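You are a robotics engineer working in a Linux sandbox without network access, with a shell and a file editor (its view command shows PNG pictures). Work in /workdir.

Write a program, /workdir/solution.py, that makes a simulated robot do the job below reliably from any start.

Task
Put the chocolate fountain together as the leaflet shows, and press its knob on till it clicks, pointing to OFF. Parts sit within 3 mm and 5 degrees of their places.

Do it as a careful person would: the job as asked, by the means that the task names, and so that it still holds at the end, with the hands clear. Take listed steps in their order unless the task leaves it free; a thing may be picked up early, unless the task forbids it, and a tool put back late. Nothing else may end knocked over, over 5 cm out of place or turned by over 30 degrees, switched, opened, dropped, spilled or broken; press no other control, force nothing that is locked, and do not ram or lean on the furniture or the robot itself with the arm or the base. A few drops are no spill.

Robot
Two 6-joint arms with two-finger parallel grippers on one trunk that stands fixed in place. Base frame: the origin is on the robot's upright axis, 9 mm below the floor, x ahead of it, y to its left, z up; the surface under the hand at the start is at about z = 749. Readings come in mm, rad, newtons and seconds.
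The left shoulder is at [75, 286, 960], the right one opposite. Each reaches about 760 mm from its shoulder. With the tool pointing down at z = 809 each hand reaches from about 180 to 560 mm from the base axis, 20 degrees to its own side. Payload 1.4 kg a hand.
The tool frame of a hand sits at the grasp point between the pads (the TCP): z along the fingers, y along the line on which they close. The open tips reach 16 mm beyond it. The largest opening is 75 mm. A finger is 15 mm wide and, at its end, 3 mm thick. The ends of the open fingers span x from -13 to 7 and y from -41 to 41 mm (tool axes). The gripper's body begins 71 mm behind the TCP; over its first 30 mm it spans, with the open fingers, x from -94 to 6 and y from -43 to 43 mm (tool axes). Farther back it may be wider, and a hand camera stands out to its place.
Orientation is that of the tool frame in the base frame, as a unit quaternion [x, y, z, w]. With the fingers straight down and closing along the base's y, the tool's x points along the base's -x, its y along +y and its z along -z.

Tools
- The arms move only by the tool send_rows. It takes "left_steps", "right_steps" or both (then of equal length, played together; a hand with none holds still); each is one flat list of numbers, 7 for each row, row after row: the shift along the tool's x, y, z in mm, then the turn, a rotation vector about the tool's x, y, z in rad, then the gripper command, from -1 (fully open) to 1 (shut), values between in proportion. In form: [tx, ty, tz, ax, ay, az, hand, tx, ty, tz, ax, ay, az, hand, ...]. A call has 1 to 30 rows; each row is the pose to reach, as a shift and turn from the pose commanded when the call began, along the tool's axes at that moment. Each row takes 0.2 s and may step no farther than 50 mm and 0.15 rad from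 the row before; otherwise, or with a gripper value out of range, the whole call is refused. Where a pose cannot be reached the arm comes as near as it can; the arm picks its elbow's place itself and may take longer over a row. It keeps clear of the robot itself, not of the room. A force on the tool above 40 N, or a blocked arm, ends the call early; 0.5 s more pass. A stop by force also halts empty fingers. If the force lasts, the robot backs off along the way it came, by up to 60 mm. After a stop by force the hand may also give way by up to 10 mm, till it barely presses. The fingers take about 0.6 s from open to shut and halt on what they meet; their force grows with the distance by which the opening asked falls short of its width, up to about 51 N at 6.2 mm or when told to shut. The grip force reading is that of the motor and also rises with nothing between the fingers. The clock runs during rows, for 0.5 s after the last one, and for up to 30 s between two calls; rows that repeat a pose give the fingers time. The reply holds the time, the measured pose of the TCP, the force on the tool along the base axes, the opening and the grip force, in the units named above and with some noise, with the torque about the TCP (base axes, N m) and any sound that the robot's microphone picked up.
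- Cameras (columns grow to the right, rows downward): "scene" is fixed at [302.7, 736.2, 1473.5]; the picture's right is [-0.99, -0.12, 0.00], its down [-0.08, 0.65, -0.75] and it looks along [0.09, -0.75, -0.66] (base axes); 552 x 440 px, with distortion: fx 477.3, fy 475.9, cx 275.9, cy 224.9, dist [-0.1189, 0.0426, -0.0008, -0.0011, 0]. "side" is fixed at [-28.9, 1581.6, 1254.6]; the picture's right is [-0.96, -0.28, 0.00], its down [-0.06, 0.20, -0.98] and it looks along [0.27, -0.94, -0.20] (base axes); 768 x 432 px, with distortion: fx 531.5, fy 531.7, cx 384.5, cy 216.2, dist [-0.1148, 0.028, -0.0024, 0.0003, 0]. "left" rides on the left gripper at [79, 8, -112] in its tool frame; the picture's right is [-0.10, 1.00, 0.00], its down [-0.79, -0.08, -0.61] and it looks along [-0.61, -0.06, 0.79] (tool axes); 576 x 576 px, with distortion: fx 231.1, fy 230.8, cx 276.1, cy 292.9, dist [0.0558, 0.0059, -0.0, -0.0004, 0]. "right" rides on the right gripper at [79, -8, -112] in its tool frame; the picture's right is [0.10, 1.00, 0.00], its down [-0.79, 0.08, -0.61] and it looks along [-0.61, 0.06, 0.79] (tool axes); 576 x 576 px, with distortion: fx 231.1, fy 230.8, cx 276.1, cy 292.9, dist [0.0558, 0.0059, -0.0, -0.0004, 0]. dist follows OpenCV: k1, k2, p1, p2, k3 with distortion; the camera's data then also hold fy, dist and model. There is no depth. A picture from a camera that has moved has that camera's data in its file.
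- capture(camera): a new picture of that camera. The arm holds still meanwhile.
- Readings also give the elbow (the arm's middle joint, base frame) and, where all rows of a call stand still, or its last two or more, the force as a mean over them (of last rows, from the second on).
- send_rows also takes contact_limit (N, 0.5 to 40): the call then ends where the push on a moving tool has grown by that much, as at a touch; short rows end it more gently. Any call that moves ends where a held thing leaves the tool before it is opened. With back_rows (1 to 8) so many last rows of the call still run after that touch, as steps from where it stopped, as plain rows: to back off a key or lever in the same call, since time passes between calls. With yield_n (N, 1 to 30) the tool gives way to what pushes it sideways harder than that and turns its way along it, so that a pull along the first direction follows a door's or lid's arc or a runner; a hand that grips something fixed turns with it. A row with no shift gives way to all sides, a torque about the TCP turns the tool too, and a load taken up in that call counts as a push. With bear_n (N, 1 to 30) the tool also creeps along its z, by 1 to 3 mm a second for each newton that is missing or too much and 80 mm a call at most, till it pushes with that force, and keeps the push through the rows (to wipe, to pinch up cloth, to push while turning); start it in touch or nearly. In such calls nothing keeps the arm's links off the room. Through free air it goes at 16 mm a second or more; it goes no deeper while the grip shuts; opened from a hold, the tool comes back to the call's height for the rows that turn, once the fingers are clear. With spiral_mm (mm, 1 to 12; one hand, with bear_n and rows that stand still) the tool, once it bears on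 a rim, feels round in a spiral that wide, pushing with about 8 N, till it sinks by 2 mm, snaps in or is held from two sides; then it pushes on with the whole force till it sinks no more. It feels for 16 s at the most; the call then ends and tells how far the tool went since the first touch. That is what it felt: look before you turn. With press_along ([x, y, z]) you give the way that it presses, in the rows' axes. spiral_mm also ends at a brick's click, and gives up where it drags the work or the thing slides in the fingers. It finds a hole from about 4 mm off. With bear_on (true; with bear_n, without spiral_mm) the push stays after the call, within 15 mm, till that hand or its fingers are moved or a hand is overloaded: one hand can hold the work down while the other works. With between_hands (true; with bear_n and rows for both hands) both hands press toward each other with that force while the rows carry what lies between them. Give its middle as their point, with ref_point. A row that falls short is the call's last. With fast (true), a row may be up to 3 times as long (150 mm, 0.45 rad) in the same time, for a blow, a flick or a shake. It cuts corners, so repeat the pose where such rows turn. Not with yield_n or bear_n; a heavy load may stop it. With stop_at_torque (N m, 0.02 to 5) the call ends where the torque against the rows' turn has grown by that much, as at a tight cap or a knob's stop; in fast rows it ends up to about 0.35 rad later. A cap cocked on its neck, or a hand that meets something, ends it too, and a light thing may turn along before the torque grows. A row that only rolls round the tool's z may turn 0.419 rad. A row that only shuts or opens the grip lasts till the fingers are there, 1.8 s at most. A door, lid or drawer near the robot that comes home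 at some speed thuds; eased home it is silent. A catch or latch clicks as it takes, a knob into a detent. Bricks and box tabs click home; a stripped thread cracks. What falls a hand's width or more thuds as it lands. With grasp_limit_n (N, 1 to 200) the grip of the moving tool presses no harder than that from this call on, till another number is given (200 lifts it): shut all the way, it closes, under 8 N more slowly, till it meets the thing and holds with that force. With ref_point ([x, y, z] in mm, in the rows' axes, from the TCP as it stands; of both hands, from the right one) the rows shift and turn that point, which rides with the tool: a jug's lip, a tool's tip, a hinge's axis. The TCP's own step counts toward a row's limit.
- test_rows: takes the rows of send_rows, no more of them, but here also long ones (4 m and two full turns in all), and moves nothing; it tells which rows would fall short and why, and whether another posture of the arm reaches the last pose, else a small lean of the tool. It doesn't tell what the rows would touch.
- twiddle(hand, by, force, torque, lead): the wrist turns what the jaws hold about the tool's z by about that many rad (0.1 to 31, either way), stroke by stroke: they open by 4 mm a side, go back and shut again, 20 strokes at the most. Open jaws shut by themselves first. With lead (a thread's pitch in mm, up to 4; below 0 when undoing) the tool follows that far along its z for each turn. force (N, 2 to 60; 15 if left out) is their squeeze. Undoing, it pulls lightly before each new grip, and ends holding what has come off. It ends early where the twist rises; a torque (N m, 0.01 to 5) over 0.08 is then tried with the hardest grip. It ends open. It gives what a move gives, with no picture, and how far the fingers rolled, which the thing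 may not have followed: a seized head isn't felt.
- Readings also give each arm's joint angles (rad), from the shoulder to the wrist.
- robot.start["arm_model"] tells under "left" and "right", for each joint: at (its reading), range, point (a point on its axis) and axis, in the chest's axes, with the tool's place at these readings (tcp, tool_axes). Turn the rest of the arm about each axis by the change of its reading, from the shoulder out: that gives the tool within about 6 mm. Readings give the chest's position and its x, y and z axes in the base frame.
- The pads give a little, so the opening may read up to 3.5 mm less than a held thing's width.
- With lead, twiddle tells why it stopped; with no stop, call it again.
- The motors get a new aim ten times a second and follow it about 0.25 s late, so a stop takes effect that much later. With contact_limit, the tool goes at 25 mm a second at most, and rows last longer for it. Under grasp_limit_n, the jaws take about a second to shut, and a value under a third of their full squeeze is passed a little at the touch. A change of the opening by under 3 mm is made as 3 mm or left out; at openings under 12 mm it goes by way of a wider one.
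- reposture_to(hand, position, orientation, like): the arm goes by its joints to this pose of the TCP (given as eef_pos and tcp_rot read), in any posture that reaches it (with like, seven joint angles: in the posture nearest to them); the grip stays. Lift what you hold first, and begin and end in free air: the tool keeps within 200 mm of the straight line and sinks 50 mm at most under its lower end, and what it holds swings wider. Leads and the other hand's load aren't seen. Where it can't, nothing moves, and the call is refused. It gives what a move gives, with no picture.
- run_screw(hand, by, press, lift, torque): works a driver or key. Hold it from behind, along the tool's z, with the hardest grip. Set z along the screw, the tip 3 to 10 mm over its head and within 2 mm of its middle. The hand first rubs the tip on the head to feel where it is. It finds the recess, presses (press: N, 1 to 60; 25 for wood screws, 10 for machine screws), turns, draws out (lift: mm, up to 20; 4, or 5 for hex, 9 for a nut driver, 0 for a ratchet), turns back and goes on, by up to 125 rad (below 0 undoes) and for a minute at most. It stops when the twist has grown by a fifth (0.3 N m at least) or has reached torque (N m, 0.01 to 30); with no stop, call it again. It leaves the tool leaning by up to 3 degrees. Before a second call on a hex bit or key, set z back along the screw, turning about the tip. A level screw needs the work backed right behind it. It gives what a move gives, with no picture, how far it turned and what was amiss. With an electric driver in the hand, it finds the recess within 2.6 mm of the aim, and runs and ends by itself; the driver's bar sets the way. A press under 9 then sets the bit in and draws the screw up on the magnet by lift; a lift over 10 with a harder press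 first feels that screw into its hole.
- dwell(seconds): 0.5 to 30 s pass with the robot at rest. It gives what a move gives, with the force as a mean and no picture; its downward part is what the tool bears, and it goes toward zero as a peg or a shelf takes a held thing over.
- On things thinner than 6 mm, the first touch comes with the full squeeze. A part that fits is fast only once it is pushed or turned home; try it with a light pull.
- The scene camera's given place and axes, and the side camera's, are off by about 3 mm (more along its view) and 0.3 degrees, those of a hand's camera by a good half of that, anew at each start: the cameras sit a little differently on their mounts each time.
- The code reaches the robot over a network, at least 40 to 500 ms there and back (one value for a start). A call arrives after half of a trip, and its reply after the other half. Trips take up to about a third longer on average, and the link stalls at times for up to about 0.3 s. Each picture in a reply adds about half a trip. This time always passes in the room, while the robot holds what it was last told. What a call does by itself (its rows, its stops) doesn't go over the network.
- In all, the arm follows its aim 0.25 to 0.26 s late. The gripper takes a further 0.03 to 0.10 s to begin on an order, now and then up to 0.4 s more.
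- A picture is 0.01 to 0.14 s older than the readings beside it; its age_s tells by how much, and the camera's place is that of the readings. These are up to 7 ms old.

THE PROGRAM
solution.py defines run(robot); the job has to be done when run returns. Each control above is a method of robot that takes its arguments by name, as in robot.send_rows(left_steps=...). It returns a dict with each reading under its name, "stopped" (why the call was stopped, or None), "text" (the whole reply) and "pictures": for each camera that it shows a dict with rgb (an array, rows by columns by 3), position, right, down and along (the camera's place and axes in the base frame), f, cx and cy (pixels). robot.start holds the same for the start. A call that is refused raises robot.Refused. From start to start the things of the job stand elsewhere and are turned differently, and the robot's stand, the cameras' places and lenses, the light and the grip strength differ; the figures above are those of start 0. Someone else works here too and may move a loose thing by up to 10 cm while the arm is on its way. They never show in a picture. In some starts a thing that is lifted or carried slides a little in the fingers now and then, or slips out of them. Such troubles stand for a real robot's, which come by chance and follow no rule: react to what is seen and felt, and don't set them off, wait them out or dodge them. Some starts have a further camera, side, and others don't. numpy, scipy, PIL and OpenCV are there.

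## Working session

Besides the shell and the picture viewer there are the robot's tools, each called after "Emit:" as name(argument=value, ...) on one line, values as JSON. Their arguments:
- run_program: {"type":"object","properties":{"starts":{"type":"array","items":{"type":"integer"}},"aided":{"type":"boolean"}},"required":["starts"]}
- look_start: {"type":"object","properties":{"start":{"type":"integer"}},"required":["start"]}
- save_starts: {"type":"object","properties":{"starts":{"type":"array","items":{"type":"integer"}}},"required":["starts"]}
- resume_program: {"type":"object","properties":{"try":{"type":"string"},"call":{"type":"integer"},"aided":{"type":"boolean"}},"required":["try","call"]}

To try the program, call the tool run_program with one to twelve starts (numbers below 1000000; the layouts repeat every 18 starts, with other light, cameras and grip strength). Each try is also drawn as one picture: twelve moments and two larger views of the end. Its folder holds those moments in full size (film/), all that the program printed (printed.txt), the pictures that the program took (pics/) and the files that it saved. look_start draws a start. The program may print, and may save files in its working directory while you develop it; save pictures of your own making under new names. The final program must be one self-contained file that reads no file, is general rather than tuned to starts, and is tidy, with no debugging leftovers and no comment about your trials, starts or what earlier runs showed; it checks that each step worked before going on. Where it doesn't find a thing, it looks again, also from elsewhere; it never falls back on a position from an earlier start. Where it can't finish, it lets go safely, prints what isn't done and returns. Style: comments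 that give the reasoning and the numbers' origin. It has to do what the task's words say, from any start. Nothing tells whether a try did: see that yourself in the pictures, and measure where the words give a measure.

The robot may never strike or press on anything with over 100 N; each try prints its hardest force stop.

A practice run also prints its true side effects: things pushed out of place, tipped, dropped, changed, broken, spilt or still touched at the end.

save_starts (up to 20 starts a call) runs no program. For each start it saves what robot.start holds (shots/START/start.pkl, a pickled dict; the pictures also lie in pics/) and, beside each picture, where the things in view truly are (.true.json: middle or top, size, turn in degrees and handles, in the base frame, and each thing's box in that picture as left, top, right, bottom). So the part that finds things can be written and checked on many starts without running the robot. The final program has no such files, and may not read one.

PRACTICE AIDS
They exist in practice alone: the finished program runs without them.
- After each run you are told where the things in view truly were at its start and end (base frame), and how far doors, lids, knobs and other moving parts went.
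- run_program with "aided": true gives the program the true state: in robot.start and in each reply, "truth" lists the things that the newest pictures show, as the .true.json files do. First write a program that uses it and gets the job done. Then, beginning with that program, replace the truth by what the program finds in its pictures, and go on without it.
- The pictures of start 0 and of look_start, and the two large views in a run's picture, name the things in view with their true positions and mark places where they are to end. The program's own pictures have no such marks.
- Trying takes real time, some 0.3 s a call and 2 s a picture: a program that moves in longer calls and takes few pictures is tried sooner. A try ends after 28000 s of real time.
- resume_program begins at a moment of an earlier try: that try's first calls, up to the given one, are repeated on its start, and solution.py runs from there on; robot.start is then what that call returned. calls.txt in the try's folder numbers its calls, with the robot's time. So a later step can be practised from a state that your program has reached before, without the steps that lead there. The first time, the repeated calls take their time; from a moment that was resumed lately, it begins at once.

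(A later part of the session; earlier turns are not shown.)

```bash
cd /workdir; cat src/g_job.py src/h_carry.py
```

```text
# ---------------------------------------------------------------- moving and looking

LARGE = ["base", "basin", "large tier", "medium tier", "small tier"]
SMALL = ["long tube", "medium tube", "short tube", "crown", "peg", "knob"]
SPREAD = np.array([400, 560])  # how far from the base, along x and y, parts are looked for

# The mm and rad by which a part is searched for in a picture, if it may have been ...
SHOVED = np.array([14, 14, 0, 0, 0, 0.25])  # moved on the table
SLID = np.array([4, 0.3, 4, 0.01, 0.09, 0.01])  # sliding and swinging between the pads
PERCHED = np.array([1, 1, 8, 0.05, 0.05, 0.1])  # left short of its seat

# Shares of a part's edge points: true matches give 0.45 to 0.95, clutter up to about 0.3.
SEEN, UNSEEN = 0.45, 0.3


class Job:
    def __init__(self, robot):
        self.robot = robot
        self.arms = {}
        for side in SIDES:
            self.arms[side] = Arm(robot, side, self.arms)
        self.world = World(self.arms, robot.start["pictures"])
        self.doubtful = set()  # parts that were not seen where they should have been
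        self.astray = set()  # parts that have surely left their believed poses
        self.carry = None  # the latest Carry

    # ------------------------------------------------------------ moving

    def travel(self, side, q):
        room = Room(self.world, side)
        way = room.route(self.arms[side].q, q)
        self.arms[side].follow(np.vstack([room.line(a, b, 35) for a, b in zip(way, way[1:]) if not np.allclose(a, b)] or [q]))

    def park(self, side):
        if np.abs(self.arms[side].q - PARK).max() > 0.1 and not self.world.held_by(side):
            self.travel(side, PARK)

    def straight(self, side, T, step):
        """Joints along the straight way from where the tool is to T."""
        now = self.world.where(side)
        shift, twist = T[:3, 3] - now[:3, 3], rotvec(T[:3, :3] @ now[:3, :3].T)
        t = np.linspace(0, 1, int(max(np.linalg.norm(shift), 100 * np.linalg.norm(twist)) / step) + 2)[1:, None]
        return self.world.joints(side, pose(now[:3, 3] + t * shift, rotation(t * twist) @ now[:3, :3]))

    def slide(self, side, T):
        self.arms[side].follow(self.straight(side, T, 8))

    def ease(self, side, T, point=np.zeros(3), swings=9, free=True):
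        """Shakes the tool along to T. Gives how far a point of the tool's frame has ended from its goal."""
        arm, path, joints = self.arms[side], self.straight(side, T, 3.5), np.ones(6)
        if abs(path[-1, 0] - arm.q[0]) < 0.008:
            # The first joint comes to rest least exactly, so it stays and the wrist makes up for it.
            J = jacobian(side, path[-1], apply(forward(side, path[-1]), point)) * np.c_[[1, 1, 1, 50, 50, 15]]
            path = path + (path[:, :1] - arm.q[0]) * np.r_[-1, np.linalg.lstsq(J[:, 1:], J[:, 0], rcond=None)[0]]
            joints[0] = arm.trim[0] = 0
        arm.shake(path, joints, swings, free)
        return apply(self.world.where(side), point) - apply(T, point)

    # ------------------------------------------------------------ looking

    def look(self, camera, weight=1.0, focus=None, doubt=None):
        """Takes a picture into the belief. The part named by focus may have shifted by about doubt
        since it was last seen; that is believed only if it makes for a clearly better match."""
        world = self.world
        view = View(world, camera, self.robot.capture(camera=camera)["pictures"][camera])
        world.renew_play(view.arms)
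        before = world.x.copy(), world.P.copy()
        groups = [[name for name in world.parts() if world.parent[name] not in SIDES]] + [[name] for name in world.parts()]
        view.seen = view.absorb(groups, weight)
        if view.share(focus) < 0.75:
            steady = world.x, world.P, view.seen
            share, (world.x, world.P) = view.share(focus), before
            world.loosen(focus, doubt)
            view.seen = view.absorb([[name for name in groups[0] if name != focus], [focus]], weight)
            if not view.share(focus) > max(share + 0.12, SEEN):
                world.x, world.P, view.seen = steady
        if view.share("knob") > SEEN:
            view.read_mark()
        for name in world.held_by("table"):
            if view.share(*world.stack(name), points=45) < 0.2:
                self.doubtful.add(name)
            elif view.share(*world.stack(name), points=45) > SEEN:
                self.doubtful.discard(name)
        return view

    def look_at(self, point, sides=None, distance=380, slope=60, across=None, **how):
        """One picture of a point by a free hand, the nearer one first, in a list; an empty list if neither can."""
        for side in sides or SIDES[::1 if point[1] > 0 else -1]:
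            try:
                if not self.world.held_by(side):
                    self.park(OTHER[side])
                    self.travel(side, plan_view(self.world, side, point, distance, slope, across))
                    return [self.look(side, 0.2, **how)]
            except Trouble:
                continue
        return []

    def sees(self, name, views, side):
        """Whether a fitted part shows in its place: in these views, or else in closer ones by either hand."""
        for camera, slope in ((side, 30), (OTHER[side], 40)):
            if not any(view.share(name) > SEEN for view in views):
                views += self.look_at(middle(name, self.world.where(name)), [camera], 220, slope, focus=name, doubt=PERCHED)
        return not np.fmax.reduce([view.share(name) for view in views] + [np.nan]) < UNSEEN + 0.1

    def stand(self, name, T, doubt):
        """Enters a part that stands or lies on the table at T."""
        world = self.world
        rise, tilt = (0.2, 0.002) if lean(T) < 1 else (1.5, 0.06)  # what has fallen may rest on something
        world.put(name, "table", inverse(world.where("table")) @ T, [doubt, doubt, rise, tilt, tilt, 0.05])
        self.doubtful.discard(name)
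        self.astray.discard(name)
        if name == "base" and "shaft" not in world.parent:
            world.put("shaft", name, SHAFT_ON_BASE, [0.7, 0.3, 0.5, 0, 0, 0])
        if name == "peg" and "auger" not in world.parent:
            world.put("auger", name, AUGER_ON_PEG, [0.3, 0.3, 0.3, 0.006, 0.006, 0])

    def discover(self, views, names, centre, reach, doubt=3.0, least=0.4):
        table = TableMap(self.world, views, centre[:2] - reach, centre[:2] + reach)
        for score, name, T in list(table.find(names)):
            if score > least:
                self.stand(name, T, doubt)

    def survey(self):
        """Finds all parts, and calibrates both arms on them."""
        world = self.world
        view = View(world, "scene", self.robot.start["pictures"]["scene"])
        focus = centre = apply(world.where("table"), (410, 0, 0))  # of all that the arms can reach
        self.discover([view], ["basin", "base"], focus, np.array([390, 600]), 15, 0.45)
        if world.parts():
            view.absorb()
            focus = np.mean([world.where(name)[:3, 3] for name in world.held_by("table")], 0)
            centre = world.where(world.parts()[0])[:3, 3]
        views = [view for side in SIDES for view in self.look_at(focus, [side])]
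        for dy, dx in itertools.product((-340, -150, 50, 250), (-120, 170)):
            views += self.look_at(centre + (dx, dy, 0))
        # The better the arms are known, the better the pictures agree, and the other way round.
        for share, least in ((0.3, 0.35), (0.15, 0.4), (0.05, 0.4)):
            for name in world.parts():
                world.parent.pop(name)
            for names in (LARGE, SMALL):
                self.discover(views, names, centre, SPREAD, least=least)
                centre = world.where("base")[:3, 3] if "base" in world.parent else centre
                world.relax(share)
                for view in sorted(views, key=lambda view: -sum(a * n for a, n in view.seen.values())):
                    view.seen = view.absorb([world.parts()] + [[name] for name in names if name in world.parent], 0.5)
        world.covered = np.zeros((0, 2))
        for name in LARGE + SMALL:
            if name not in world.parts():
                self.hunt(name, centre, SPREAD, views)
        world.unseen = 0.0

    def hunt(self, name, centre, reach, views, fallen=False):
        """Looks for a part ever farther round centre: by turns at the likeliest place and at a new one.
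        The more of the table has been seen, the poorer a match will do."""
        visited, fresh = [], []
        for k in range(13):
            extent = np.minimum(reach + 45 * k, SPREAD)
            table = TableMap(self.world, views + fresh, centre[:2] - extent, centre[:2] + extent)
            score, _, T = next(table.find([name], fallen), (0, name, None))
            unchecked = score > 0.2 and all(np.linalg.norm(point - middle(name, T)) > 70 for point in visited)
            if score > 0.43 - 0.011 * k and not unchecked:
                self.stand(name, T, 3.0)
                for view in fresh:
                    view.absorb([[name]], 0.5)
                return
            # Steps of 2.4 rad spread the new places evenly.
            visited.append(middle(name, T) if unchecked else centre + 0.5 * np.r_[extent, 0] * level(2.4 * k))
            fresh += self.look_at(visited[-1], distance=260, across=(-1) ** k)  # from left and right by turns
        raise Trouble(f"the {name} is nowhere to be seen")

    def find_again(self, name):
        """Looks for a part where it was, then round about. Meanwhile the arms keep above its height."""
        world = self.world
        was, parent = middle(name, world.where(name)), world.parent[name]
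        world.unseen = SHAPES["auger" if name == "peg" else name].height + 10
        try:
            if name not in self.astray:
                for view in self.look_at(was, distance=320, focus=name, doubt=SHOVED * (1 + (len(world.stack(name)) > 2))):
                    if view.share(name, *world.stack(name)) > 0.55:
                        self.doubtful.discard(name)
                        return
            del world.parent[name]
            self.hunt(name, was, 220, [self.look("scene", 0.2)] + self.look_at(was, distance=320), True)
        finally:
            world.parent.setdefault(name, parent)
            world.unseen = 0.0

    def tidy(self):
        """Parks the free hands and finds what has gone missing."""
        for name in [name for name in SHAPES if name in self.doubtful | self.astray] + [None]:
            for side in SIDES:
                self.park(side)
            if name and not (name == "peg" and self.world.parent["auger"] != "peg"):
                self.find_again(name)


# ---------------------------------------------------------------- taking and fitting a part

# The leaflet's order. For each part: what carries it, its foot's height on that, how far it slides on.
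STEPS = {
    "basin": ("base", 75, 22),
    "auger": ("base", 97, 32),
    "long tube": ("base", 79, 18),
    "large tier": ("long tube", 50, 30),
    "medium tube": ("long tube", 86, 14),
    "medium tier": ("medium tube", 30, 30),
    "short tube": ("medium tube", 62, 14),
    "small tier": ("short tube", 18, 30),
    "crown": ("short tube", 46, 14),
    "knob": ("shaft", 2, 8),
}


def on_carrier(name):
    return pose(STEPS[name][1] * UP, turn(2, np.pi))  # OFF lies toward the base's middle


def seat(world, name):
    carrier = STEPS[name][0]
    return (world.where(carrier) if world.bottom(carrier) == "base" else seat(world, carrier)) @ on_carrier(name)


def headroom(world, name):
    """How far over its seat a part has to be to clear what it goes onto."""
    tallest = "shaft" if name == "knob" else "auger" if world.parent["auger"] == "base" else "base"
    return world.where(tallest)[2, 3] + SHAPES[tallest].height - seat(world, name)[2, 3]


def astride(world, name):
    """Whether a part is on or right over its seat."""
    return np.linalg.norm((world.where(name) - seat(world, name))[:2, 3]) < 20


def seated(world, name):
    """Whether a part is believed to be well within the 3 mm and 5 degrees that the task allows."""
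    off = inverse(seat(world, name)) @ world.where(name)
    askew = max(lean(off), abs(np.degrees(heading(off[:, 0]))) * (name == "knob"))
    return world.parent[name] == STEPS[name][0] and np.linalg.norm(off[:3, 3]) < 2.7 and askew < 4.5


def way_out(world, name):
    """The least level shift that brings a part on the table out from under the robot's plate or the basin."""
    skin, (front, half_width, _) = apply(world.where(name), SHAPES[name].skin), TRUNK[0][1]
    out = np.max(front + 6 - skin[np.abs(skin[:, 1]) < half_width + 6, 0], initial=0) * level(0)
    if world.parent["basin"] == "base" and not astride(world, name):
        away = (skin - world.where("basin")[:3, 3]) * [1, 1, 0]
        out += max(SHAPES["basin"].radius + 6 - np.linalg.norm(away, axis=1).min(), 0) * unit(away.mean(0))
    return out


def seat_rates(world, name):
    return rate(world, name, seat(world, name), headroom(world, name) + 10, name == "knob")


class Missing(Trouble):
    """A part is not where it was believed to be."""

    def __init__(self, job, name):
        super().__init__(f"the {name} is not where it was")
        bottom = job.world.bottom(name)
        job.doubtful |= {bottom} if bottom == "base" else {bottom, name}


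class Carry:
    """One part's way in one hand."""

    def __init__(self, job, name, move):
        self.job, self.world, self.arm = job, job.world, job.arms[move.side]
        self.name, self.side, self.move, self.grasp = name, move.side, move, move.grasp
        self.cameras = [move.side]
        self.origin = None

    # ------------------------------------------------------------ taking

    def confirm(self):
        if self.job.look(self.side, focus=self.world.bottom(self.name), doubt=SHOVED).share(self.name) < UNSEEN:
            raise Missing(self.job, self.name)

    def gripping(self):
        return self.world.where(self.name) @ self.move.take @ self.grasp.hold

    def grip(self):
        job, world, arm, name, side = self.job, self.world, self.arm, self.name, self.side
        arm.set_gap(self.grasp.gap)
        planned = self.gripping() @ BACK_OFF
        job.travel(side, world.joints(side, planned))
        world.loosen(world.bottom(name), [1, 1, 0, 0, 0, 0.12 if name == "knob" else 0.03])
        self.confirm()
        if np.linalg.norm((self.gripping() @ BACK_OFF - planned)[:3, 3]) > 15:
            raise Missing(job, name)
        job.slide(side, self.gripping() @ pose((0, 0, -18)))
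        self.confirm()
        for k in range(8):  # an outstretched arm comes to rest up to 5 mm off
            if np.linalg.norm(job.ease(side, self.gripping())) < (1.0 if name == "knob" else 1.8) + 0.35 * k:
                break
        else:
            raise Trouble(f"the fingers do not get to the {name}")
        arm.set_gap(0)
        if abs(arm.gap - self.grasp.width) > min(4, 0.7 * self.grasp.width):
            raise Missing(job, name)

    def take(self):
        job, world, arm, name, side = self.job, self.world, self.arm, self.name, self.side
        if name == "knob" and self.grasp.pitch >= 20:  # too flat a view to read its mark
            job.look_at(middle(name, world.where(name)), [side], 180, 65, focus=name, doubt=SHOVED)
        self.grip()
        # What sits on a pin or a tube has to come off it straight.
        straight = headroom(world, name) + 10 if astride(world, name) else 35 * (name == "auger")
        # The pads centre the part between them; along them it stays where it stood.
        start, out = world.where(side), way_out(world, name)
        self.origin = shifted(world.where(name), out) @ self.move.take @ inverse(self.move.put)
        held = inverse(self.move.put @ self.grasp.hold)
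        held[[0, 2], 3] = (inverse(start) @ world.where(name))[[0, 2], 3]
        world.put(name, side, held, [1.5, 1, 1.5, 0.03, 0.03, 0.03])
        arm.load = SHAPES[name].kg, middle(name, held)
        if straight or out.any():
            job.ease(side, shifted(start, straight * UP if straight else out + 2 * UP), swings=2, free=False)
        job.slide(side, shifted(start, out + max(55, straight) * UP))
        self.check()

    # ------------------------------------------------------------ holding

    def holding(self):
        return self.world.parent.get(self.name) == self.side and self.arm.gap > max(self.grasp.width - 8, 1.2)

    def check(self):
        """Finds anew how the part sits in the fingers."""
        if not self.holding():
            raise Trouble(f"the {self.name} has slipped out of the fingers")
        self.world.loosen(self.name, [1, 0.2, 1, 0.003, 0.015, 0.003])
        for doubt in (SLID, 3 * SLID):
            views = [self.job.look(camera, focus=self.name, doubt=doubt) for camera in self.cameras]
            if not views[0].share(self.name) < UNSEEN:
                return views
        raise Trouble(f"the {self.name} has shifted too far in the fingers")

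    def tool_for(self, T):
        return T @ inverse(self.world.local(self.name))

    def travel(self, T):
        self.job.travel(self.side, self.world.joints(self.side, T))

    def ease(self, T, **how):
        return self.job.ease(self.side, self.tool_for(T), self.world.local(self.name)[:3, 3], **how)

    # ------------------------------------------------------------ fitting

    def watch(self, point, passes):
        """Brings the other hand to where it sees point from the side: one camera cannot tell depth."""
        world, other = self.world, OTHER[self.side]
        sweep = [world.joints(self.side, self.tool_for(T)) for T in passes]
        slope, across = 20, heading(world.where(self.side)[:3, 1]) + np.pi / 2
        if self.name == "knob":  # a finger would hide it, and one of the cameras has to see its top
            slope, across = 20 if self.grasp.pitch < 20 else 50, across + np.pi / 2
        with contextlib.suppress(Trouble):
            q = plan_view(world, other, point, 180, slope, across, sweep)
            self.cameras = [self.side, other]
            self.job.travel(other, q)

    def threaded(self):
        return self.name != "knob" and self.world.parent["auger"] == "base"

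    def over_seat(self, height):
        world = self.world
        T = shifted(seat(world, self.name), height * UP)
        if self.threaded():  # the auger leans a little on its pin: meet its tip, then draw it upright
            tip = apply(world.where("auger"), UP * SHAPES["auger"].height)
            upright = max(headroom(world, self.name) - 62, STEPS[self.name][2] + 5)
            T[:2, 3] += (tip - T[:3, 3])[:2] * np.interp(height, [upright, max(headroom(world, self.name) - 32, upright + 1)], [0, 1])
        return T

    def height(self):
        return (self.world.where(self.name) - seat(self.world, self.name))[2, 3]

    def line_up(self, height, within, free=False):
        if np.fmax.reduce([view.share(*self.world.stack("base")) for view in self.check()]) < UNSEEN:
            raise Missing(self.job, "base")
        for _ in range(4):
            if np.linalg.norm((self.world.where(self.name) - self.over_seat(height))[:3, 3] * [1, 1, 0.3]) < within:
                break
            self.ease(self.over_seat(height), free=free)

    def rub(self, T):
        """Feels for the way in round T, along a spiral of three turns."""
        out = np.r_[np.sqrt(np.linspace(0, 1, 28)), 0]
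        path = shifted(T, 3.5 * out[:, None] * turn(2, 6 * np.pi * out)[..., 0])
        self.arm.shake(self.world.joints(self.side, self.tool_for(path)), swings=2, free=False)

    def lower(self, height):
        """Whether the part goes down to that height. The soft arm lets a part that catches stay behind,
        with a push of a few newtons. It then gives way to the side as well, which the rubbing makes up for."""
        for rubs_left in (2, 1, 0):
            if self.ease(self.over_seat(height), swings=5, free=False)[2] < 8.5:
                return True
            if rubs_left:
                T = self.over_seat(self.height() - 8)
                self.rub(shifted(T, self.ease(T, swings=3, free=False) * [-1, -1, 0]))
        return False

    def bear(self, newtons):
        """From the next move on, the part is pushed straight down with that force."""
        self.arm.load = SHAPES[self.name].kg - newtons / 9.81, middle(self.name, self.world.local(self.name))

    def on_shaft(self):
        """On top of the shaft the knob is 8 mm over its seat; round the shaft it is 2 mm, and centred."""
        return np.linalg.norm((self.world.where("knob") - self.over_seat(0))[:3, 3] * [1.5, 1.5, 1]) < 5

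    def press(self):
        """Works the knob onto its shaft, pushes harder and harder, and tells whether the click was heard."""
        world, arm, clicks = self.world, self.arm, self.arm.clicks
        goal = aim = self.over_seat(7)
        self.ease(goal, swings=3, free=False)
        try:
            for newtons in (3, 3, 3, 4, 5):  # with more, friction pins it to the top
                self.bear(newtons)
                self.ease(aim, swings=4, free=False)
                if self.on_shaft() or newtons == 5:
                    break
                aim = shifted(aim, 0.8 * (goal - world.where("knob"))[:3, 3] * [1, 1, 0])
                self.rub(aim)
            aim = world.where("knob")
            for newtons in np.arange(6, HARDEST_PRESS + 1, 2):
                if arm.clicks > clicks or (newtons == 14 and not self.on_shaft()):
                    break
                self.bear(newtons)
                self.ease(aim, swings=2, free=False)
        finally:
            T = world.where(self.side)
            self.bear(0)
            arm.send(np.linspace(arm.aim, arm.resting(world.joints(self.side, T)), 8))
        return arm.clicks > clicks

    def fit(self):
        world, name = self.world, self.name
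        top, gate = headroom(world, name) + 8, STEPS[name][2] + 5
        if name == "knob":  # from right above it would hide its shaft
            self.travel(self.tool_for(self.over_seat(6)) @ BACK_OFF)
            self.watch(self.over_seat(12)[:3, 3], [self.over_seat(0)])
            self.check()
            self.ease(self.over_seat(top))
        else:
            self.travel(self.tool_for(self.over_seat(top + 10)))
            self.ease(self.over_seat(top))
            self.watch(self.over_seat(top + 10)[:3, 3], [self.over_seat(0), self.over_seat(top / 2)])
        self.line_up(top, 1.5, True)
        marks = list(np.linspace(top, gate, int((top - gate) / 28) + 2)[1:]) + [gate - 20] * (gate > 20) + [-3]
        misses = 0
        while marks:
            if not (self.press() if name == "knob" and marks[0] < 0 else self.lower(marks[0])):
                misses += 1
                if misses > 3:
                    raise Trouble(f"the {name} does not go on")
                self.ease(self.over_seat(gate if name == "knob" else self.height() + 6), free=False)
                self.line_up(self.height(), 0.7)
            elif marks.pop(0) == gate:
                if top - gate > 70:
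                    self.watch(self.over_seat(gate)[:3, 3], [self.over_seat(h) for h in (0, top / 2, top)])
                self.line_up(gate, 0.7 if name == "auger" else 1.0, not self.threaded())
        self.arm.load = Arm.EMPTY
        if name != "knob":
            self.ease(self.over_seat(-3), swings=4, free=False)
            self.check()
            if self.height() > 4:
                raise Trouble(f"the {name} is not down on its seat")
        self.leave_on_seat()

    # ------------------------------------------------------------ letting go

    def let_go(self):
        self.arm.load = Arm.EMPTY
        self.arm.send([self.arm.resting(self.arm.q)])
        self.arm.set_gap(self.grasp.gap)

    def back_off(self):
        self.job.slide(self.side, self.world.where(self.side) @ BACK_OFF)
        return [self.job.look(camera) for camera in self.cameras]

    def leave_on_seat(self):
        self.let_go()
        self.world.put(self.name, STEPS[self.name][0], on_carrier(self.name), [0.4, 0.4, 0.5, 0.01, 0.01, 0.03])
        if not self.job.sees(self.name, self.back_off(), OTHER[self.side]):
            self.lose()

    def lose(self):
        self.job.stand(self.name, pose([*self.world.where(self.name)[:2, 3], self.world.where("table")[2, 3]]), 1)
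        self.job.astray.add(self.name)

    def set_down(self, T):
        self.travel(self.tool_for(shifted(T, 30 * UP)))
        self.job.look(self.side, focus=self.name, doubt=SLID)
        self.ease(shifted(T, 4 * UP))
        self.arm.load = Arm.EMPTY
        self.ease(shifted(T, -2 * UP), swings=4, free=False)
        missed_by = (self.world.where(self.name) - T)[:3, 3] * [1, 1, 0]
        self.let_go()
        self.job.stand(self.name, shifted(T, missed_by), 2)
        self.back_off()

    def give_up(self, keep=False):
        """Ends with the hand clear of the work, and empty unless it is to keep the part."""
        job, world, name = self.job, self.world, self.name
        if self.holding():
            if astride(world, name):
                self.ease(self.over_seat(headroom(world, name) + 15), swings=2, free=False)
            job.park(OTHER[self.side])
            self.cameras = [self.side]
            if keep:
                self.travel(self.tool_for(shifted(self.origin, 55 * UP)))
            else:
                self.set_down(self.origin)
        elif world.parent[name] == self.side and astride(world, name):
            self.leave_on_seat()
        else:
            self.let_go()
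            if world.parent[name] == self.side:
                self.lose()
            if np.linalg.norm((self.gripping() - world.where(self.side))[:3, 3]) < 30:
                job.slide(self.side, world.where(self.side) @ pose((0, 0, -40)))

    def drag(self, T):
        """Slides the base to T. The pads alone slip on its polished boss, so the hand takes its payload's
        worth off the weight."""
        world, arm, side = self.world, self.arm, self.side
        self.grip()
        start = world.where(side)
        hold = inverse(world.where("base")) @ start
        for kg, at in ((0.5, start), (1.0, start), (1.35, start), (1.35, T @ hold), (0.7, None)):
            arm.load = kg, apply(inverse(hold), 85 * UP)
            self.job.ease(side, world.where(side) if at is None else at, swings=9 if at is not start else 2, free=False)
        at = world.where(side) @ inverse(hold)
        self.let_go()
        self.job.stand("base", pose([*at[:2, 3], T[2, 3]], turn(2, heading(at[:, 0]))), 3)
        self.job.astray.add("base")
        self.job.slide(side, world.where(side) @ BACK_OFF)
```

```bash
cd /workdir; cat src/i_run.py src/e_vision.py
```

```text
# ---------------------------------------------------------------- the job

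def better_base(world, first_heading):
    """A pose of the base in which the knob's seat is easier to get at, or None if it is good as it is.

    The turn from the first heading stays at 23 degrees, well within the 30 allowed. It is made about a
    point 100 mm along the panel, so that a sideways pull does most of it; the middle moves some 20 mm.
    """
    base = world.where("base")
    others = np.vstack([apply(T, SHAPES[name].skin) for name, T in world.poses().items() if world.bottom(name) != "base"])
    finished = {**{name: seat(world, name) for name in STEPS}, "base": base, "shaft": world.where("shaft")}

    def cost(T):
        moved = {name: T @ inverse(base) @ at for name, at in finished.items()}
        return cheapest("knob", rate(world, "knob", moved["knob"], 18, True, moved))

    options = [(cost(base) - 3, None)]
    for degrees in (-23, 23, -16, 16) if options[0][0] > 4 else ():
        angle = wrap(first_heading + np.radians(degrees) - heading(base[:, 0]))
        # The soft arm may leave the boss behind, so there has to be room for a turn about the boss, too.
        poses = [spun(base, apply(base, (x, 0, 0)), angle) for x in (100, 60, 20)]
        if 0.08 < abs(angle) < 0.5 and min(SHAPES["base"].distance(apply(inverse(T), others)).min() for T in poses) > 6:
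            options.append((cost(poses[1]), poses[0]))
    return min(options, key=first)[1]


def turn_base(job):
    """A panel that faces away is out of reach once the basin is on, so the bare base is turned a little."""
    world = job.world
    first_heading = heading(world.where("base")[:, 0])
    for _ in range(3):
        job.tidy()
        T = better_base(world, first_heading)
        move = T is not None and Move("base", rate(world, "base", world.where("base"), 10), rate(world, "base", T, 10))
        if not move or np.isinf(move.cost):
            return
        carry = Carry(job, "base", move)
        try:
            carry.drag(T)
        except Trouble:
            carry.give_up()
            job.astray.add("base")


def bring(job, name, later=None):
    """Takes a part to its seat, or with later (see plan_carry) only to a handier place on the table."""
    world, failed, spot = job.world, [], None
    for attempt in range(9):
        job.tidy()
        if seated(world, name):
            return
        if world.parent[name] not in SIDES:
            move, spot = plan_carry(world, name, seat_rates(world, name), failed, later)
            job.carry = Carry(job, name, move)
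        try:
            if world.parent[name] not in SIDES:
                job.carry.take()
            if spot is None:
                job.carry.fit()
            else:
                job.carry.set_down(spot)
                if later:
                    return
        except Trouble as trouble:
            if attempt or not isinstance(trouble, Missing):
                failed.append(job.carry.move)
            try:
                job.carry.give_up(keep=isinstance(trouble, Missing))
            except Trouble:
                job.carry.give_up()
    if not seated(world, name):
        raise Trouble(f"the {name} could not be fitted")


def make_room(job):
    """Parts are moved out of the way first where the basin has to be drawn past them, or where the growing
    fountain would hem them in."""
    world, order = job.world, list(STEPS)
    for k, name in list(enumerate(order))[2:]:
        job.tidy()
        at, out, later = world.where(name), way_out(world, "basin"), {part: seat(world, part) for part in order[:k]}
        drawn = shifted(world.where("basin"), out)
        if out.any() and np.linalg.norm((drawn - at)[:2, 3]) < SHAPES["basin"].radius + SHAPES[name].radius + 25:
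            later = {"basin": drawn}
        else:
            then = cheapest(name, rate(world, name, at, 55, moved=later))
            if then <= 9 or then <= cheapest(name, rate(world, name, at, 55)) + 4:
                continue
        with contextlib.suppress(Trouble):  # it may still be got at in its turn
            bring(job, name, later)


def inspect(job):
    """Looks at the whole fountain from both sides, and gives the parts that are not seen in their places."""
    world = job.world
    views = [view for side in SIDES for view in job.look_at(apply(world.where("base"), (30, 0, 150)), [side], 330, 35)]
    covered = [name for name in STEPS if name == "auger" or "tube" in name]  # each was seen before the next went on
    return [name for name in STEPS if not ((name in covered or job.sees(name, views, "left")) and seated(world, name))]


def run(robot):
    job, undone = Job(robot), list(STEPS)
    try:
        job.survey()
        turn_base(job)
        make_room(job)
        while undone:
            bring(job, undone[0])
            undone.pop(0)
        undone = inspect(job)
    except Trouble as trouble:
        print(f"Stopping: {trouble}.")
        if job.carry and job.carry.holding():
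            with contextlib.suppress(Trouble):
                job.carry.give_up()
    for side in SIDES:
        with contextlib.suppress(Trouble):
            job.park(side)
    print(f"Not fitted: {', '.join(undone)}." if undone else "The fountain is put together, with its knob at OFF.")
# ---------------------------------------------------------------- matching outlines to pictures
# The parts are mirror steel and take on the colours of the room, so only their edges are used.

def edge_field(image, blur):
    """Per pixel, strength (0 to 1) times the cosine and sine of twice the gradient's direction."""
    gx, gy = cv2.Sobel(image, -1, 1, 0, scale=0.125), cv2.Sobel(image, -1, 0, 1, scale=0.125)
    xx, yy, xy = (cv2.transform(a * b, np.ones((1, 3))) for a, b in ((gx, gx), (gy, gy), (gx, gy)))
    total = xx + yy + 0.025 ** 2  # wood grain and camera noise stay under this gradient
    return cv2.GaussianBlur(np.dstack([(xx - yy) / total, 2 * xy / total]), (0, 0), blur)


def sample(image, uv, how=cv2.INTER_LINEAR):
    uv = np.clip(uv, -9, 9999).astype(np.float32)
    return cv2.remap(image, uv[..., 0], uv[..., 1], how)


def doubled(normals):
    return np.stack([normals[..., 0] ** 2 - normals[..., 1] ** 2, 2 * normals[..., 0] * normals[..., 1]], -1)


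class View:
    """One picture, with the arms as they stood when it was taken."""

    def __init__(self, world, camera, picture):
        self.world, self.camera = world, camera
        self.arms = {side: copy.copy(arm) for side, arm in world.arms.items()}
        self.focal = np.array([picture["f"], picture.get("fy", picture["f"])])
        self.centre = np.array([picture["cx"], picture["cy"]])
        self.dist = picture.get("dist", [0] * 5)
        rgb = np.asarray(picture["rgb"], np.float32)[:365 if camera in SIDES else None]  # then comes the hand's body
        self.image = cv2.GaussianBlur(np.sqrt(rgb / 255), (0, 0), 0.6)
        self.fields, self.seen = {}, {}

    def share(self, *names, points=20):
        """The share of these parts' edge points that were found; nan if too few are in sight to tell."""
        shares, counts = np.transpose([self.seen.get(name, (0, 0)) for name in names])
        return shares @ counts / counts.sum() if counts.sum() >= points else np.nan

    def eye(self):
        return self.world.frame(self.camera + " camera", self.arms)[0]

    def field(self, blur):
        if blur not in self.fields:
            self.fields[blur] = edge_field(self.image, blur)
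        return self.fields[blur]

    def project(self, X, eye):
        Y = (X - eye[:3, 3].astype(X.dtype)) @ eye[:3, :3].astype(X.dtype)
        depth = np.maximum(Y[..., 2], 0.3 * np.hypot(Y[..., 0], Y[..., 1]) + 1e-6)
        x, y = Y[..., 0] / depth, Y[..., 1] / depth
        k1, k2, p1, p2, k3 = self.dist
        r = np.minimum(x * x + y * y, 3.2 if self.camera in SIDES else 1)  # the lens model ends at the corners
        g = 1 + r * (k1 + r * (k2 + r * k3))
        return np.stack([x * g + 2 * p1 * x * y + p2 * (r + 2 * x * x),
                         y * g + p1 * (r + 2 * y * y) + 2 * p2 * x * y], -1) * self.focal + self.centre

    def within(self, uv):
        return ((uv > 4) & (uv < np.array(self.image.shape[1::-1]) - 5)).all(-1)

    def robot_solids(self):
        """What of the robot can get in the way: convex pieces (as planes) and balls."""
        solids, balls = [box_planes(*np.array(box)) for box in TRUNK], []
        for side, arm in self.arms.items():
            points, axes, T = self.world.links(side, arm.q[None])
            solids += [planes @ inverse(T[0]) for planes in hand_planes(arm.gap)]
            if side != self.camera:
                centres, radii = link_balls(points, axes)
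                balls += [np.c_[centres[0], radii], np.c_[apply(T[0], WRIST_BALLS[:, :3]), WRIST_BALLS[:, 3] + 4]]
        return solids, np.vstack(balls)

    def covers(self):
        return (*self.robot_solids(), {name: self.world.frame(name, self.arms)[0] for name in self.world.parts()})

    def shows(self, W, eye, covers, but=None):
        """Which points are in the picture, and behind neither the robot nor a part."""
        solids, balls, parts = covers
        at, shown = eye[:3, 3], self.within(self.project(W, eye))
        for planes in solids:
            shown[shown] = ~behind_planes(W[shown], at, planes)
        shown[shown] = (ray_distance(W[shown], at, balls[:, :3]) > balls[:, 3]).all(1)
        names = [name for name in parts if name != but]
        passes = ray_distance(W, at, np.reshape([middle(name, parts[name]) for name in names], (-1, 3)))
        for name, distance in zip(names, passes.T):
            near = shown & (distance < np.hypot(SHAPES[name].span, SHAPES[name].height / 2))
            if near.any():
                shown[near] = ~SHAPES[name].hides(apply(inverse(parts[name]), W[near]), apply(inverse(parts[name]), at))
        return shown

    def outline(self, name, T, eye, covers):
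        """The edge points of a part at T that show: in its own frame, in the picture, and their normals there."""
        X, along, trust = SHAPES[name].edges(apply(inverse(T), eye[:3, 3]), self.focal[0])
        shown = self.shows(apply(T, X), eye, covers, name)
        uv = self.project(apply(T, X[shown]), eye)
        tangent = unit(self.project(apply(T, (X + 0.1 * along)[shown]), eye) - uv)
        return X[shown], uv, tangent[:, ::-1] * [-1, 1], trust[shown]

    def agreement(self, uv, normals, blur=0.6):
        """For each of k sets of points (k, n, 2): how well the picture's edges run through them, up to 1."""
        return (sample(self.field(blur), uv) * doubled(normals).astype(np.float32)).sum(2).mean(1)

    def nearest_edges(self, uv, normals, reach):
        """The edge nearest to each point along its normal, and how clear it is (0 to 1)."""
        t = np.arange(-reach - 1, reach + 1.01, 0.25)
        line, along = uv[:, None] + t[:, None] * normals[:, None], (normals[:, ::-1] * [1, -1])[:, None]
        colours = sum(sample(self.image, line + k * along, cv2.INTER_CUBIC) for k in (-1, 0, 1)) / 3
        step, t = np.linalg.norm(colours[:, 4:] - colours[:, :-4], axis=2), t[3:-3]
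        before, here, after = step[:, :-2], step[:, 1:-1], step[:, 2:]
        merit = ((here > before) & (here >= after)) * np.minimum(here, 0.08) * np.exp(-1.4 * (t / reach) ** 2)
        best = np.arange(len(uv)), merit.argmax(1)
        a, b, c = before[best], here[best], after[best]
        found = uv + (t[best[1]] + 0.25 * np.clip(0.5 * (a - c) / (a - 2 * b + c - 1e-9), -1, 1))[:, None] * normals
        parallel = (unit(sample(self.field(0.6), found[None])[0]) * doubled(normals)).sum(1) > 0.6
        return found, np.clip((b - 0.015) / 0.04, 0, 1) * parallel * (merit[best] > 0)

    def relative(self, name):
        """How a part moves against the camera for each unknown."""
        return self.world.frame(name, self.arms)[1] - self.world.frame(self.camera + " camera", self.arms)[1]

    def search(self, names, P):
        """Where these parts may be several pixels from their believed places, shifts the belief to the
        best match among thousands of guesses, drawn ever closer round the best ones.
        P is the doubt to draw from; what is left of it once they are pinned down is given back."""
        world, eye, covers = self.world, self.eye(), self.covers()
        outlines = {name: self.outline(name, covers[2][name], eye, covers) for name in names}
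        if sum(len(o[0]) for o in outlines.values()) < 12:
            return P
        rng = np.random.default_rng(0)
        W = np.vstack([apply(covers[2][name], o[0]) for name, o in outlines.items()])
        some = rng.permutation(len(W))[:220]
        W, normals = W[some], np.vstack([o[2] for o in outlines.values()])[some]
        B, pivot = self.relative(max(names, key=lambda name: len(outlines[name][0]))), W.mean(0)
        B[:3] += np.cross(B[3:].T, pivot).T
        spread = np.linalg.cholesky(B @ P @ B.T + 1e-12 * np.eye(6))

        def pixels(guesses):
            moves = guesses @ spread.T
            return self.project(apply(pose(pivot + moves[:, :3], rotation(moves[:, 3:])), W - pivot).astype(np.float32), eye)

        doubt = np.sqrt(((pixels(np.eye(6)) - pixels(np.zeros((1, 6)))) ** 2).sum((0, 2)).mean())
        if doubt < 1.5:
            return P
        count = int(np.clip(100 * doubt, 300, 1200))
        guesses = np.vstack([np.zeros(6), rng.normal(size=(3 * count, 6))])
        for stage, blur in enumerate([b for b in (5, 4, 3, 3, 2, 2, 1.3) if b < doubt / 1.5] + [1.3, 0.6]):
            merit = self.agreement(pixels(guesses), normals, blur) * np.exp(-0.006 * (guesses ** 2).sum(1))
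            best = guesses[np.argsort(-merit)[:25]]
            guesses = np.vstack([best, best[rng.integers(0, 25, count)] + 0.6 * (
                best[rng.integers(0, 25, count)] - best[rng.integers(0, 25, count)]) * rng.random((count, 1))
                + rng.normal(size=(count, 6)) * 0.35 * 0.7 ** stage * rng.random((count, 1))])
        gain = np.linalg.solve(spread, B @ P).T
        world.x = world.x + gain @ best[0]
        return P - 0.999 * gain @ gain.T

    def absorb(self, groups=(), weight=1.0):
        """Corrects the belief by this picture. Gives, for each part in sight, the share of its edge
        points that were found and their number. groups: lists of parts to search for first."""
        world = self.world
        world.renew_play(self.arms)
        believed, names, P = world.x.copy(), world.parts(), world.P
        for group in groups:
            P = self.search(group, P)
        for reach in (3.5, 2.2, 1.5, 1.5):
            eye, covers, matches, seen = self.eye(), self.covers(), {}, {}
            for name in names:
                X, uv, normals, trust = self.outline(name, covers[2][name], eye, covers)
                if len(X) >= 8:
                    found, clear = self.nearest_edges(uv, normals, reach)
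                    share = np.average(clear * (np.linalg.norm(found - uv, axis=1) < 0.8 * reach), weights=trust)
                    seen[name] = share, len(X)
                    if share > 0.25:  # clutter gives up to about 0.3, a true match 0.5 and more
                        matches[name] = X, found, normals, clear * trust ** 2 * min(4 * share - 1, 1)
            names = list(seen)
            for _ in range(3):
                H, g = self.evidence(matches, reach / 2.5)
                blend = np.eye(len(g)) + weight * world.P @ H
                world.x = world.x + np.linalg.solve(blend, weight * world.P @ g + believed - world.x)
        P = np.linalg.solve(blend, world.P)
        world.P = (P + P.T) / 2
        return seen

    def evidence(self, matches, scatter):
        """The normal equations that the matched edge points give for the unknowns."""
        world = self.world
        eye, C = world.frame(self.camera + " camera", self.arms)
        H, g = np.zeros_like(world.P), np.zeros_like(world.x)
        for name, (X, found, normals, clear) in matches.items():
            T, A = world.frame(name, self.arms)
            W = apply(T, X)
            uv = self.project(W + 0.01 * np.eye(4, 3)[:, None], eye)
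            miss = ((found - uv[3]) * normals).sum(1)
            slope = ((uv[:3] - uv[3]) * normals).sum(2).T / 0.01
            J = np.c_[slope, np.cross(W, slope)]
            # An edge is good to 0.4 pixels, but neighbours err together: a part counts as 20 points at most.
            w = clear / (1 + (miss / scatter) ** 2) ** 2 / 0.4 ** 2 * min(1, 20 / (clear.sum() + 1))
            if name == "knob":  # in shade its rim is lost, so its size says nothing of its distance
                away = slope @ (T - eye)[:3, 3]
                J -= np.outer(away, w * away @ J) / (w @ away ** 2 + 1e-9)
            H += (A - C).T @ (J.T * w @ J) @ (A - C)
            g += (A - C).T @ (J.T @ (w * miss))
        return H, g

    def read_mark(self):
        """The knob's edges are red on red, and tell its turn poorly. From close by, the long axis of its
        white mark tells it to half a degree."""
        world, eye, covers = self.world, self.eye(), self.covers()
        T, X = covers[2]["knob"], np.array(list(itertools.product(np.arange(0.5, 14.6, 0.25), np.arange(-4, 4.1, 0.25), [24])))
        sight = apply(inverse(T), eye[:3, 3])
        if np.linalg.norm(sight) < 260 and unit(sight)[2] > 0.55 and self.shows(apply(T, X), eye, covers, "knob").mean() > 0.9:
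            green = sample(self.image, self.project(apply(T, X), eye)[None], cv2.INTER_CUBIC)[0, :, 1] ** 2
            white = np.maximum(green - 0.65 * np.percentile(green, 25) - 0.35 * green.max(), 1e-9)
            centre, spread = np.average(X, 0, white), np.cov(X.T, aweights=white)
            if np.hypot(centre[0] - 7.6, centre[1]) < 1.7 and np.allclose(np.sqrt(np.diag(spread)), [2.5, 0.9, 0], atol=0.35):
                angle = np.arctan2(2 * spread[0, 1], spread[0, 0] - spread[1, 1]) / 2
                world.anchor["knob"] = world.anchor["knob"] @ pose(R=turn(2, angle))


# ---------------------------------------------------------------- finding parts on the table

# Besides its edges, this tells the heading of a part that is not round: a blend of red, green and blue, points
# that have much of it and points that have little. Wood lies round the grey panel; the red fin has a white mark.
MARKS = {"base": ((2, 0, -1), [(x, y, 0) for x in (105, 125, 145) for y in (-58, 58)] + [(182, -20, 0), (182, 20, 0)],
                  [(x, y, 30.5) for x in (105, 125, 145) for y in (-28, 28)] + [(153, -20, 30.5), (153, 20, 30.5)]),
         "knob": ((0, 1, 0), [(x, 0, 24.5) for x in (5, 8, 11)], [(-x, 0, 24.5) for x in (5, 8, 11)])}


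class TableMap:
    """Several pictures laid onto level planes over a patch of the table, where rings are circles."""

    CELL = 1.5

    def __init__(self, world, views, low, high):
        self.world, self.views = world, [(view, view.eye(), view.covers()) for view in views]
        x, y = np.meshgrid(*(np.arange(a, b, self.CELL) for a, b in zip(low, high)))
        self.places = np.dstack([x, y, 0 * x + world.where("table")[2, 3]]).astype(np.float32)
        self.fields = {}

    def blend(self, height, measure):
        """The mean over the pictures of measure(picture laid on the plane); near ones count more."""
        X = self.places + np.float32([0, 0, height])
        few, total, weights = X[3::6, 3::6], 0, 0.02
        for view, eye, covers in self.views:
            on_table = few + (few - eye[:3, 3]) * height / (eye[2, 3] - few[..., 2:])  # known parts are left out
            shown = view.shows(on_table.reshape(-1, 3), eye, covers).reshape(few.shape[:2])
            weight = shown * np.minimum(view.focal[0] / np.linalg.norm(few - eye[:3, 3], axis=2), 1) ** 2
            weight = cv2.resize(cv2.erode(weight.astype(np.float32), None), X.shape[1::-1])[..., None]
            flat = sample(view.image, view.project(X, eye))
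            usual = np.median(flat[3::6, 3::6][shown | ~shown.any()], axis=0)  # the table's own colour
            total, weights = total + weight * measure(flat, usual), weights + weight
        return total / weights

    def ring(self, radius, height):
        if height not in self.fields:
            self.fields[height] = self.blend(height, lambda flat, _: edge_field(flat, 0.8))
        n = int(radius / self.CELL) + 3
        out = np.dstack(np.meshgrid(np.arange(-n, n + 1), np.arange(-n, n + 1)))
        band = np.exp(-(np.linalg.norm(out, axis=2) - radius / self.CELL) ** 2)
        kernel = doubled(unit(out)) * (band / band.sum())[..., None]
        return sum(cv2.filter2D(self.fields[height][..., i], -1, kernel[..., i]) for i in (0, 1))

    def stands_out(self, name, height):
        """How far the colour is from the wood's: toward red for the knob, and toward white for the
        others, whose upper sides mirror the ceiling."""
        def measure(flat, usual):
            if name == "knob":
                return (flat / (flat.sum(2, keepdims=True) + 0.1) - usual / (usual.sum() + 0.1)) @ np.float32([[1], [-1], [0]])
            return np.clip((flat - usual) @ np.float32([[-0.5], [0], [1.5]]) - 0.03, 0, 0.15)
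        return self.blend(height, measure)[..., 0]

    def patch(self, field, name, T):
        """How much more of a field lies within the outline from above of a part at T than round it."""
        n = int((max(SHAPES[name].span, SHAPES[name].height / 2) + 25) / self.CELL)
        corners = cv2.convexHull(np.round(apply(T, SHAPES[name].skin)[:, :2] / self.CELL + n).astype(np.int32))
        inner = cv2.fillConvexPoly(np.zeros((2 * n + 1, 2 * n + 1), np.float32), corners, 1)
        outer = cv2.dilate(inner, cv2.getStructuringElement(cv2.MORPH_ELLIPSE, (21, 21))) - inner
        return cv2.filter2D(field, -1, inner / inner.sum() - outer / outer.sum())

    def peaks(self, votes, count):
        cells = np.argwhere(votes == cv2.dilate(votes, np.ones((9, 9))))
        return [tuple(cell) for cell in cells[np.argsort(-votes[tuple(cells.T)])[:count]]]

    def guesses(self, name, fallen):
        """Lists of poses that are worth trying, one list for each likely place, and how far off they may be."""
        shape = SHAPES[name]
        if name == "auger":
            yield [self.world.where("peg") @ AUGER_ON_PEG], 1
        for tilt in [0] + TIPPED.get(name, []) * fallen:
            T = tipped(name, tilt)
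            if tilt % 180 == 0 and name not in ("knob", "auger"):  # by the rings that nothing overhangs
                eye = apply(inverse(T), (2e3, 0, 1e4))
                votes = sum(np.sqrt(r) * self.ring(r, round(apply(T, z * UP)[2], 1)) for r, z, sharp in shape.outline
                            if sharp and shape.hides(r * HEADINGS[:, :3, 0] + z * UP, eye).mean() < 0.3)
                for cell in self.peaks(votes, 8):
                    yield [pose(self.places[cell]) @ T], 8 if name == "base" or fallen else 3
            else:  # by its colour
                rests = HEADINGS[::1 if tilt % 180 else 2] @ T
                field = self.stands_out(name, 0.8 * shape.radius)
                votes = np.array([self.patch(field, name, T) for T in rests])
                for cell in self.peaks(votes.max(0), 3 + fallen):
                    likeliest = np.argsort(-votes[:, cell[0], cell[1]])[:int(1500 / shape.height)]
                    yield pose(self.places[cell]) @ rests[likeliest], 16 if tilt else 8

    def contrast(self, name, T):
        """How much a part's two kinds of MARKS differ; hidden ones add nothing."""
        W, total, weights = apply(T, np.vstack(MARKS[name][1:])), 0.0, 1e-9
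        for view, eye, (solids, balls, parts) in self.views:
            shown = view.shows(W, eye, (solids, balls, {**parts, name: T})).reshape(2, -1)
            if shown.any(1).all():
                light, dark = (sample(view.image, view.project(W, eye)[None]) @ MARKS[name][0]).reshape(2, -1)
                weight = (view.focal[0] / np.linalg.norm(T[:3, 3] - eye[:3, 3])) ** 2
                total += weight * np.mean((np.median(light[shown[0]]) - dark) * shown[1])
                weights += weight
        return total / weights

    def match(self, name, T, reach):
        """How well the whole outline fits near pose T (about 0.6 for a true one), and where best."""
        steps = np.unique(np.linspace(-reach, reach, max(int(reach) + 1, 7)))
        shifts = np.array(list(itertools.product(steps, steps, [0])), np.float32)
        total, weights = np.zeros(len(shifts)), 3.0
        for view, eye, covers in self.views:
            X, _, normals, _ = view.outline(name, T, eye, covers)
            if len(X):
                weight = min(view.focal[0] / np.linalg.norm(T[:3, 3] - eye[:3, 3]), 1)
                total += weight * len(X) * view.agreement(view.project(np.float32(apply(T, X)) + shifts[:, None], eye), normals)
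                # The panel's faint edges only add, or the best heading would be the one that hides them.
                weights += weight * np.sum(np.hypot(X[:, 0], X[:, 1]) < SHAPES[name].radius + 1)
        T = shifted(T, shifts[total.argmax()])
        return total.max() / weights + (0.5 * self.contrast(name, T) if name in MARKS else 0), T

    def refine(self, name, poses, reach):
        best = [self.match(name, T, reach) for T in poses]
        for kept, step, reach in ((3, 0.04, 3), (1, 0.014, 1.5)) if len(poses) > 1 else ():
            best = [self.match(name, spun(T, middle(name, T), k * step), reach)
                    for _, T in sorted(best, key=first)[-kept:] for k in range(-2, 3)]
        return max(best, key=first)

    def find(self, names, fallen=False):
        """(score, name, pose) for each part, best first; no two are put in the same place."""
        found = [(*self.refine(name, *guess), name) for name in names for guess in self.guesses(name, fallen)]
        taken = {name: self.world.where(name) for name in self.world.held_by("table")}
        for score, T, name in sorted(found, key=first, reverse=True):
            if name not in taken and not any(overlap(name, T, other, U) for other, U in taken.items()):
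                if name == "base":
                    score, T = self.refine(name, T @ pose(R=turn(2, np.radians(np.arange(0, 360, 3)))), 0)
                taken[name] = T
                yield score, name, T


def overlap(name, T, other, U):
    if {name, other} == {"auger", "peg"}:
        return False
    axes = [apply(at, np.outer(np.linspace(0.2, 0.8, 7), UP * SHAPES[part].height))[:, :2] for part, at in ((name, T), (other, U))]
    return np.linalg.norm(axes[0][:, None] - axes[1], axis=2).min() < 0.7 * (SHAPES[name].radius + SHAPES[other].radius)
```

```bash
cd /workdir; cat dev/lib.py dev/drops.py dev/resume.py; dev/lg runs/029_start54 60 100 200; cat dev/lg
```

```text
import os;os.environ["OMP_NUM_THREADS"]=os.environ["OPENBLAS_NUM_THREADS"]="1"
import glob,sys
sys.path.insert(0,'/workdir/dev')
for _f in sorted(glob.glob('/workdir/src/*.py'))+['/workdir/dev/hooks.py','/workdir/dev/stub.py']: exec(compile(open(_f).read(),_f,'exec'))
from sheet import grid,pics,up
LAYOUTS=list(range(18))+[25,29,36,43,50,56,65,79,82]
import json,os
class Run:
    def __init__(s,name):
        d=glob.glob(f'/workdir/runs/{name}')[0];s.d=d;s.log=pickle.load(open(d+'/log.pkl','rb'));s.snap=pickle.load(open(d+'/snap.pkl','rb'));s.state=pickle.load(open(d+'/state.pkl','rb'))
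        s.caps={e[3]:e for e in s.log if e[0]=='cap'};s.start=s.log[0][1]
    def job(s,st):
        j=blank_job(FakeRobot(s.start));thaw(j,st);return j
    def view(s,k,post=True):
        n,cam,pre,po=s.snap[k];j=s.job(pre)
        if post: thaw(j,po)
        return View(j.world,cam,s.caps[n][2]['pictures'][cam])
    def truth(s,k): return s.caps[s.snap[k][0]][2].get('truth')
def crop(v,point,half=70,sc=4,dots=True,label=''):
    eye=v.eye();c=v.project(np.array([point],float),eye)[0];M=np.array([[sc,0,-(c[0]-half)*sc],[0,sc,-(c[1]-half)*sc]])
    im=cv2.warpAffine((v.image[:,:,::-1]**1.6*255).astype(np.uint8),M,(int(2*half*sc),)*2,flags=cv2.INTER_CUBIC);cov=v.covers()
    for n,T in cov[2].items() if dots else ():
        for u in v.outline(n,T,eye,cov)[1]: cv2.circle(im,tuple(np.round((M@np.r_[u,1])*8).astype(int)),9,(255,0,255),-1,cv2.LINE_AA,3)
    im=np.ascontiguousarray(im[::-1,::-1]) if v.camera in SIDES else im
    cv2.putText(im,str(label),(5,22),0,.7,(0,0,255),2);return im
# python3 dev/drops.py "54:auger=lift,crown=tilt" ... -> traced solution.py with deliberate drops
import sys,pickle
sys.path.insert(0,'/workdir/dev');from build import text
P={}
for a in sys.argv[1:]:
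    n,r=a.split(':');P[tuple(float(x) for x in pickle.load(open(f'/workdir/shots/{n}/start.pkl','rb'))['left_eef_pos'])]=dict(x.split('=') for x in r.split(','))
open('/workdir/tmp/e29.py','w').write(f'''_DROPS={P!r}
_take=Carry.take
def _dropping(c):
    _take(c);job=c.job
    todo=_DROPS[min(_DROPS,key=lambda k:np.linalg.norm(np.array(k)-job.robot.start['left_eef_pos']))]
    mode=todo.pop(c.name,None)
    if mode:
        print('   !! DROP',c.name,mode);T=job.world.where(c.side)
        with contextlib.suppress(Trouble):
            if mode=='tilt': job.slide(c.side,shifted(T,30*UP)@pose(R=turn(1,0.6 if c.grasp.pitch>20 else -0.6)))
            if mode=='high': c.travel(shifted(T,130*UP)@pose(R=turn(1,0.2 if c.grasp.pitch>20 else -0.4)))
        c.arm.load=Arm.EMPTY;c.arm.set_gap(c.grasp.gap);c.arm.send([c.arm.aim]*6);c.arm.set_gap(0)
        raise Trouble('dropped')
Carry.take=_dropping
''')
t=text(['/workdir/dev/hooks.py','/workdir/dev/stub.py','/workdir/dev/trace.py','/workdir/tmp/e29.py']);compile(t,'s','exec');open('/workdir/solution.py','w').write(t)
# python3 dev/resume.py extra.py RUN:CALL [RUN:CALL ...] -> solution.py that thaws the state whose clock matches
import sys,pickle,base64,zlib
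sys.path.insert(0,'/workdir/dev');from build import text
S={}
for a in sys.argv[2:]:
    r,n=a.split(':');n=int(n);st=pickle.load(open(f'/workdir/runs/{r}/state.pkl','rb'))[n]
    log=pickle.load(open(f'/workdir/runs/{r}/log.pkl','rb'));e=[e for e in log if e[0]=='go' and e[3]<=n][-1][4]
    S[a]=(st,{k:v for k,v in e.items() if k!='pictures'},n)
open('/workdir/tmp/_st.py','w').write(f'''import base64,zlib
_S=pickle.loads(zlib.decompress(base64.b64decode({base64.b64encode(zlib.compress(pickle.dumps(S)))!r})))
def resumed(robot):
    now=robot.dwell(seconds=0.5)
    key=min(_S,key=lambda k:sum(np.abs(np.array(_S[k][1][s+'_eef_pos'])-now[s+'_eef_pos']).sum() for s in SIDES));st,e,n=_S[key];print('resumed',key)
    robot.n=n+1;job=blank_job(robot);thaw(job,st);robot.job=job
    for A in job.arms.values(): A.note(now)
    if len(st[4])==4:
        name,side,mv,a=st[4];m=Move.__new__(Move);m.__dict__.update(mv);m.grasp=Grasp.__new__(Grasp);m.grasp.__dict__.update(mv['grasp']);job.carry=Carry(job,name,m)
    return job
''')
t=text(['/workdir/dev/hooks.py','/workdir/dev/stub.py','/workdir/dev/trace.py','/workdir/tmp/_st.py',sys.argv[1]]);compile(t,'s','exec');open('/workdir/solution.py','w').write(t);print(len(t))
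#!/bin/bash
# dev/lg RUNDIR from to [width]: log lines between call numbers
awk -v a=$2 -v b=$3 '/^ *[0-9]+ /{n=$1} n>=a && n<=b && NF' /workdir/runs/$1/printed.txt | sed '/^Traceback/,$d' | sed -E 's/ +/ /g; s/\. / /g; s/\.\]/]/g; s/\[ /[/g; s/ \| *$//' | cut -c1-${4:-170}awk: fatal: cannot open file `/workdir/runs/runs/029_start54/printed.txt' for reading: No such file or directory
```

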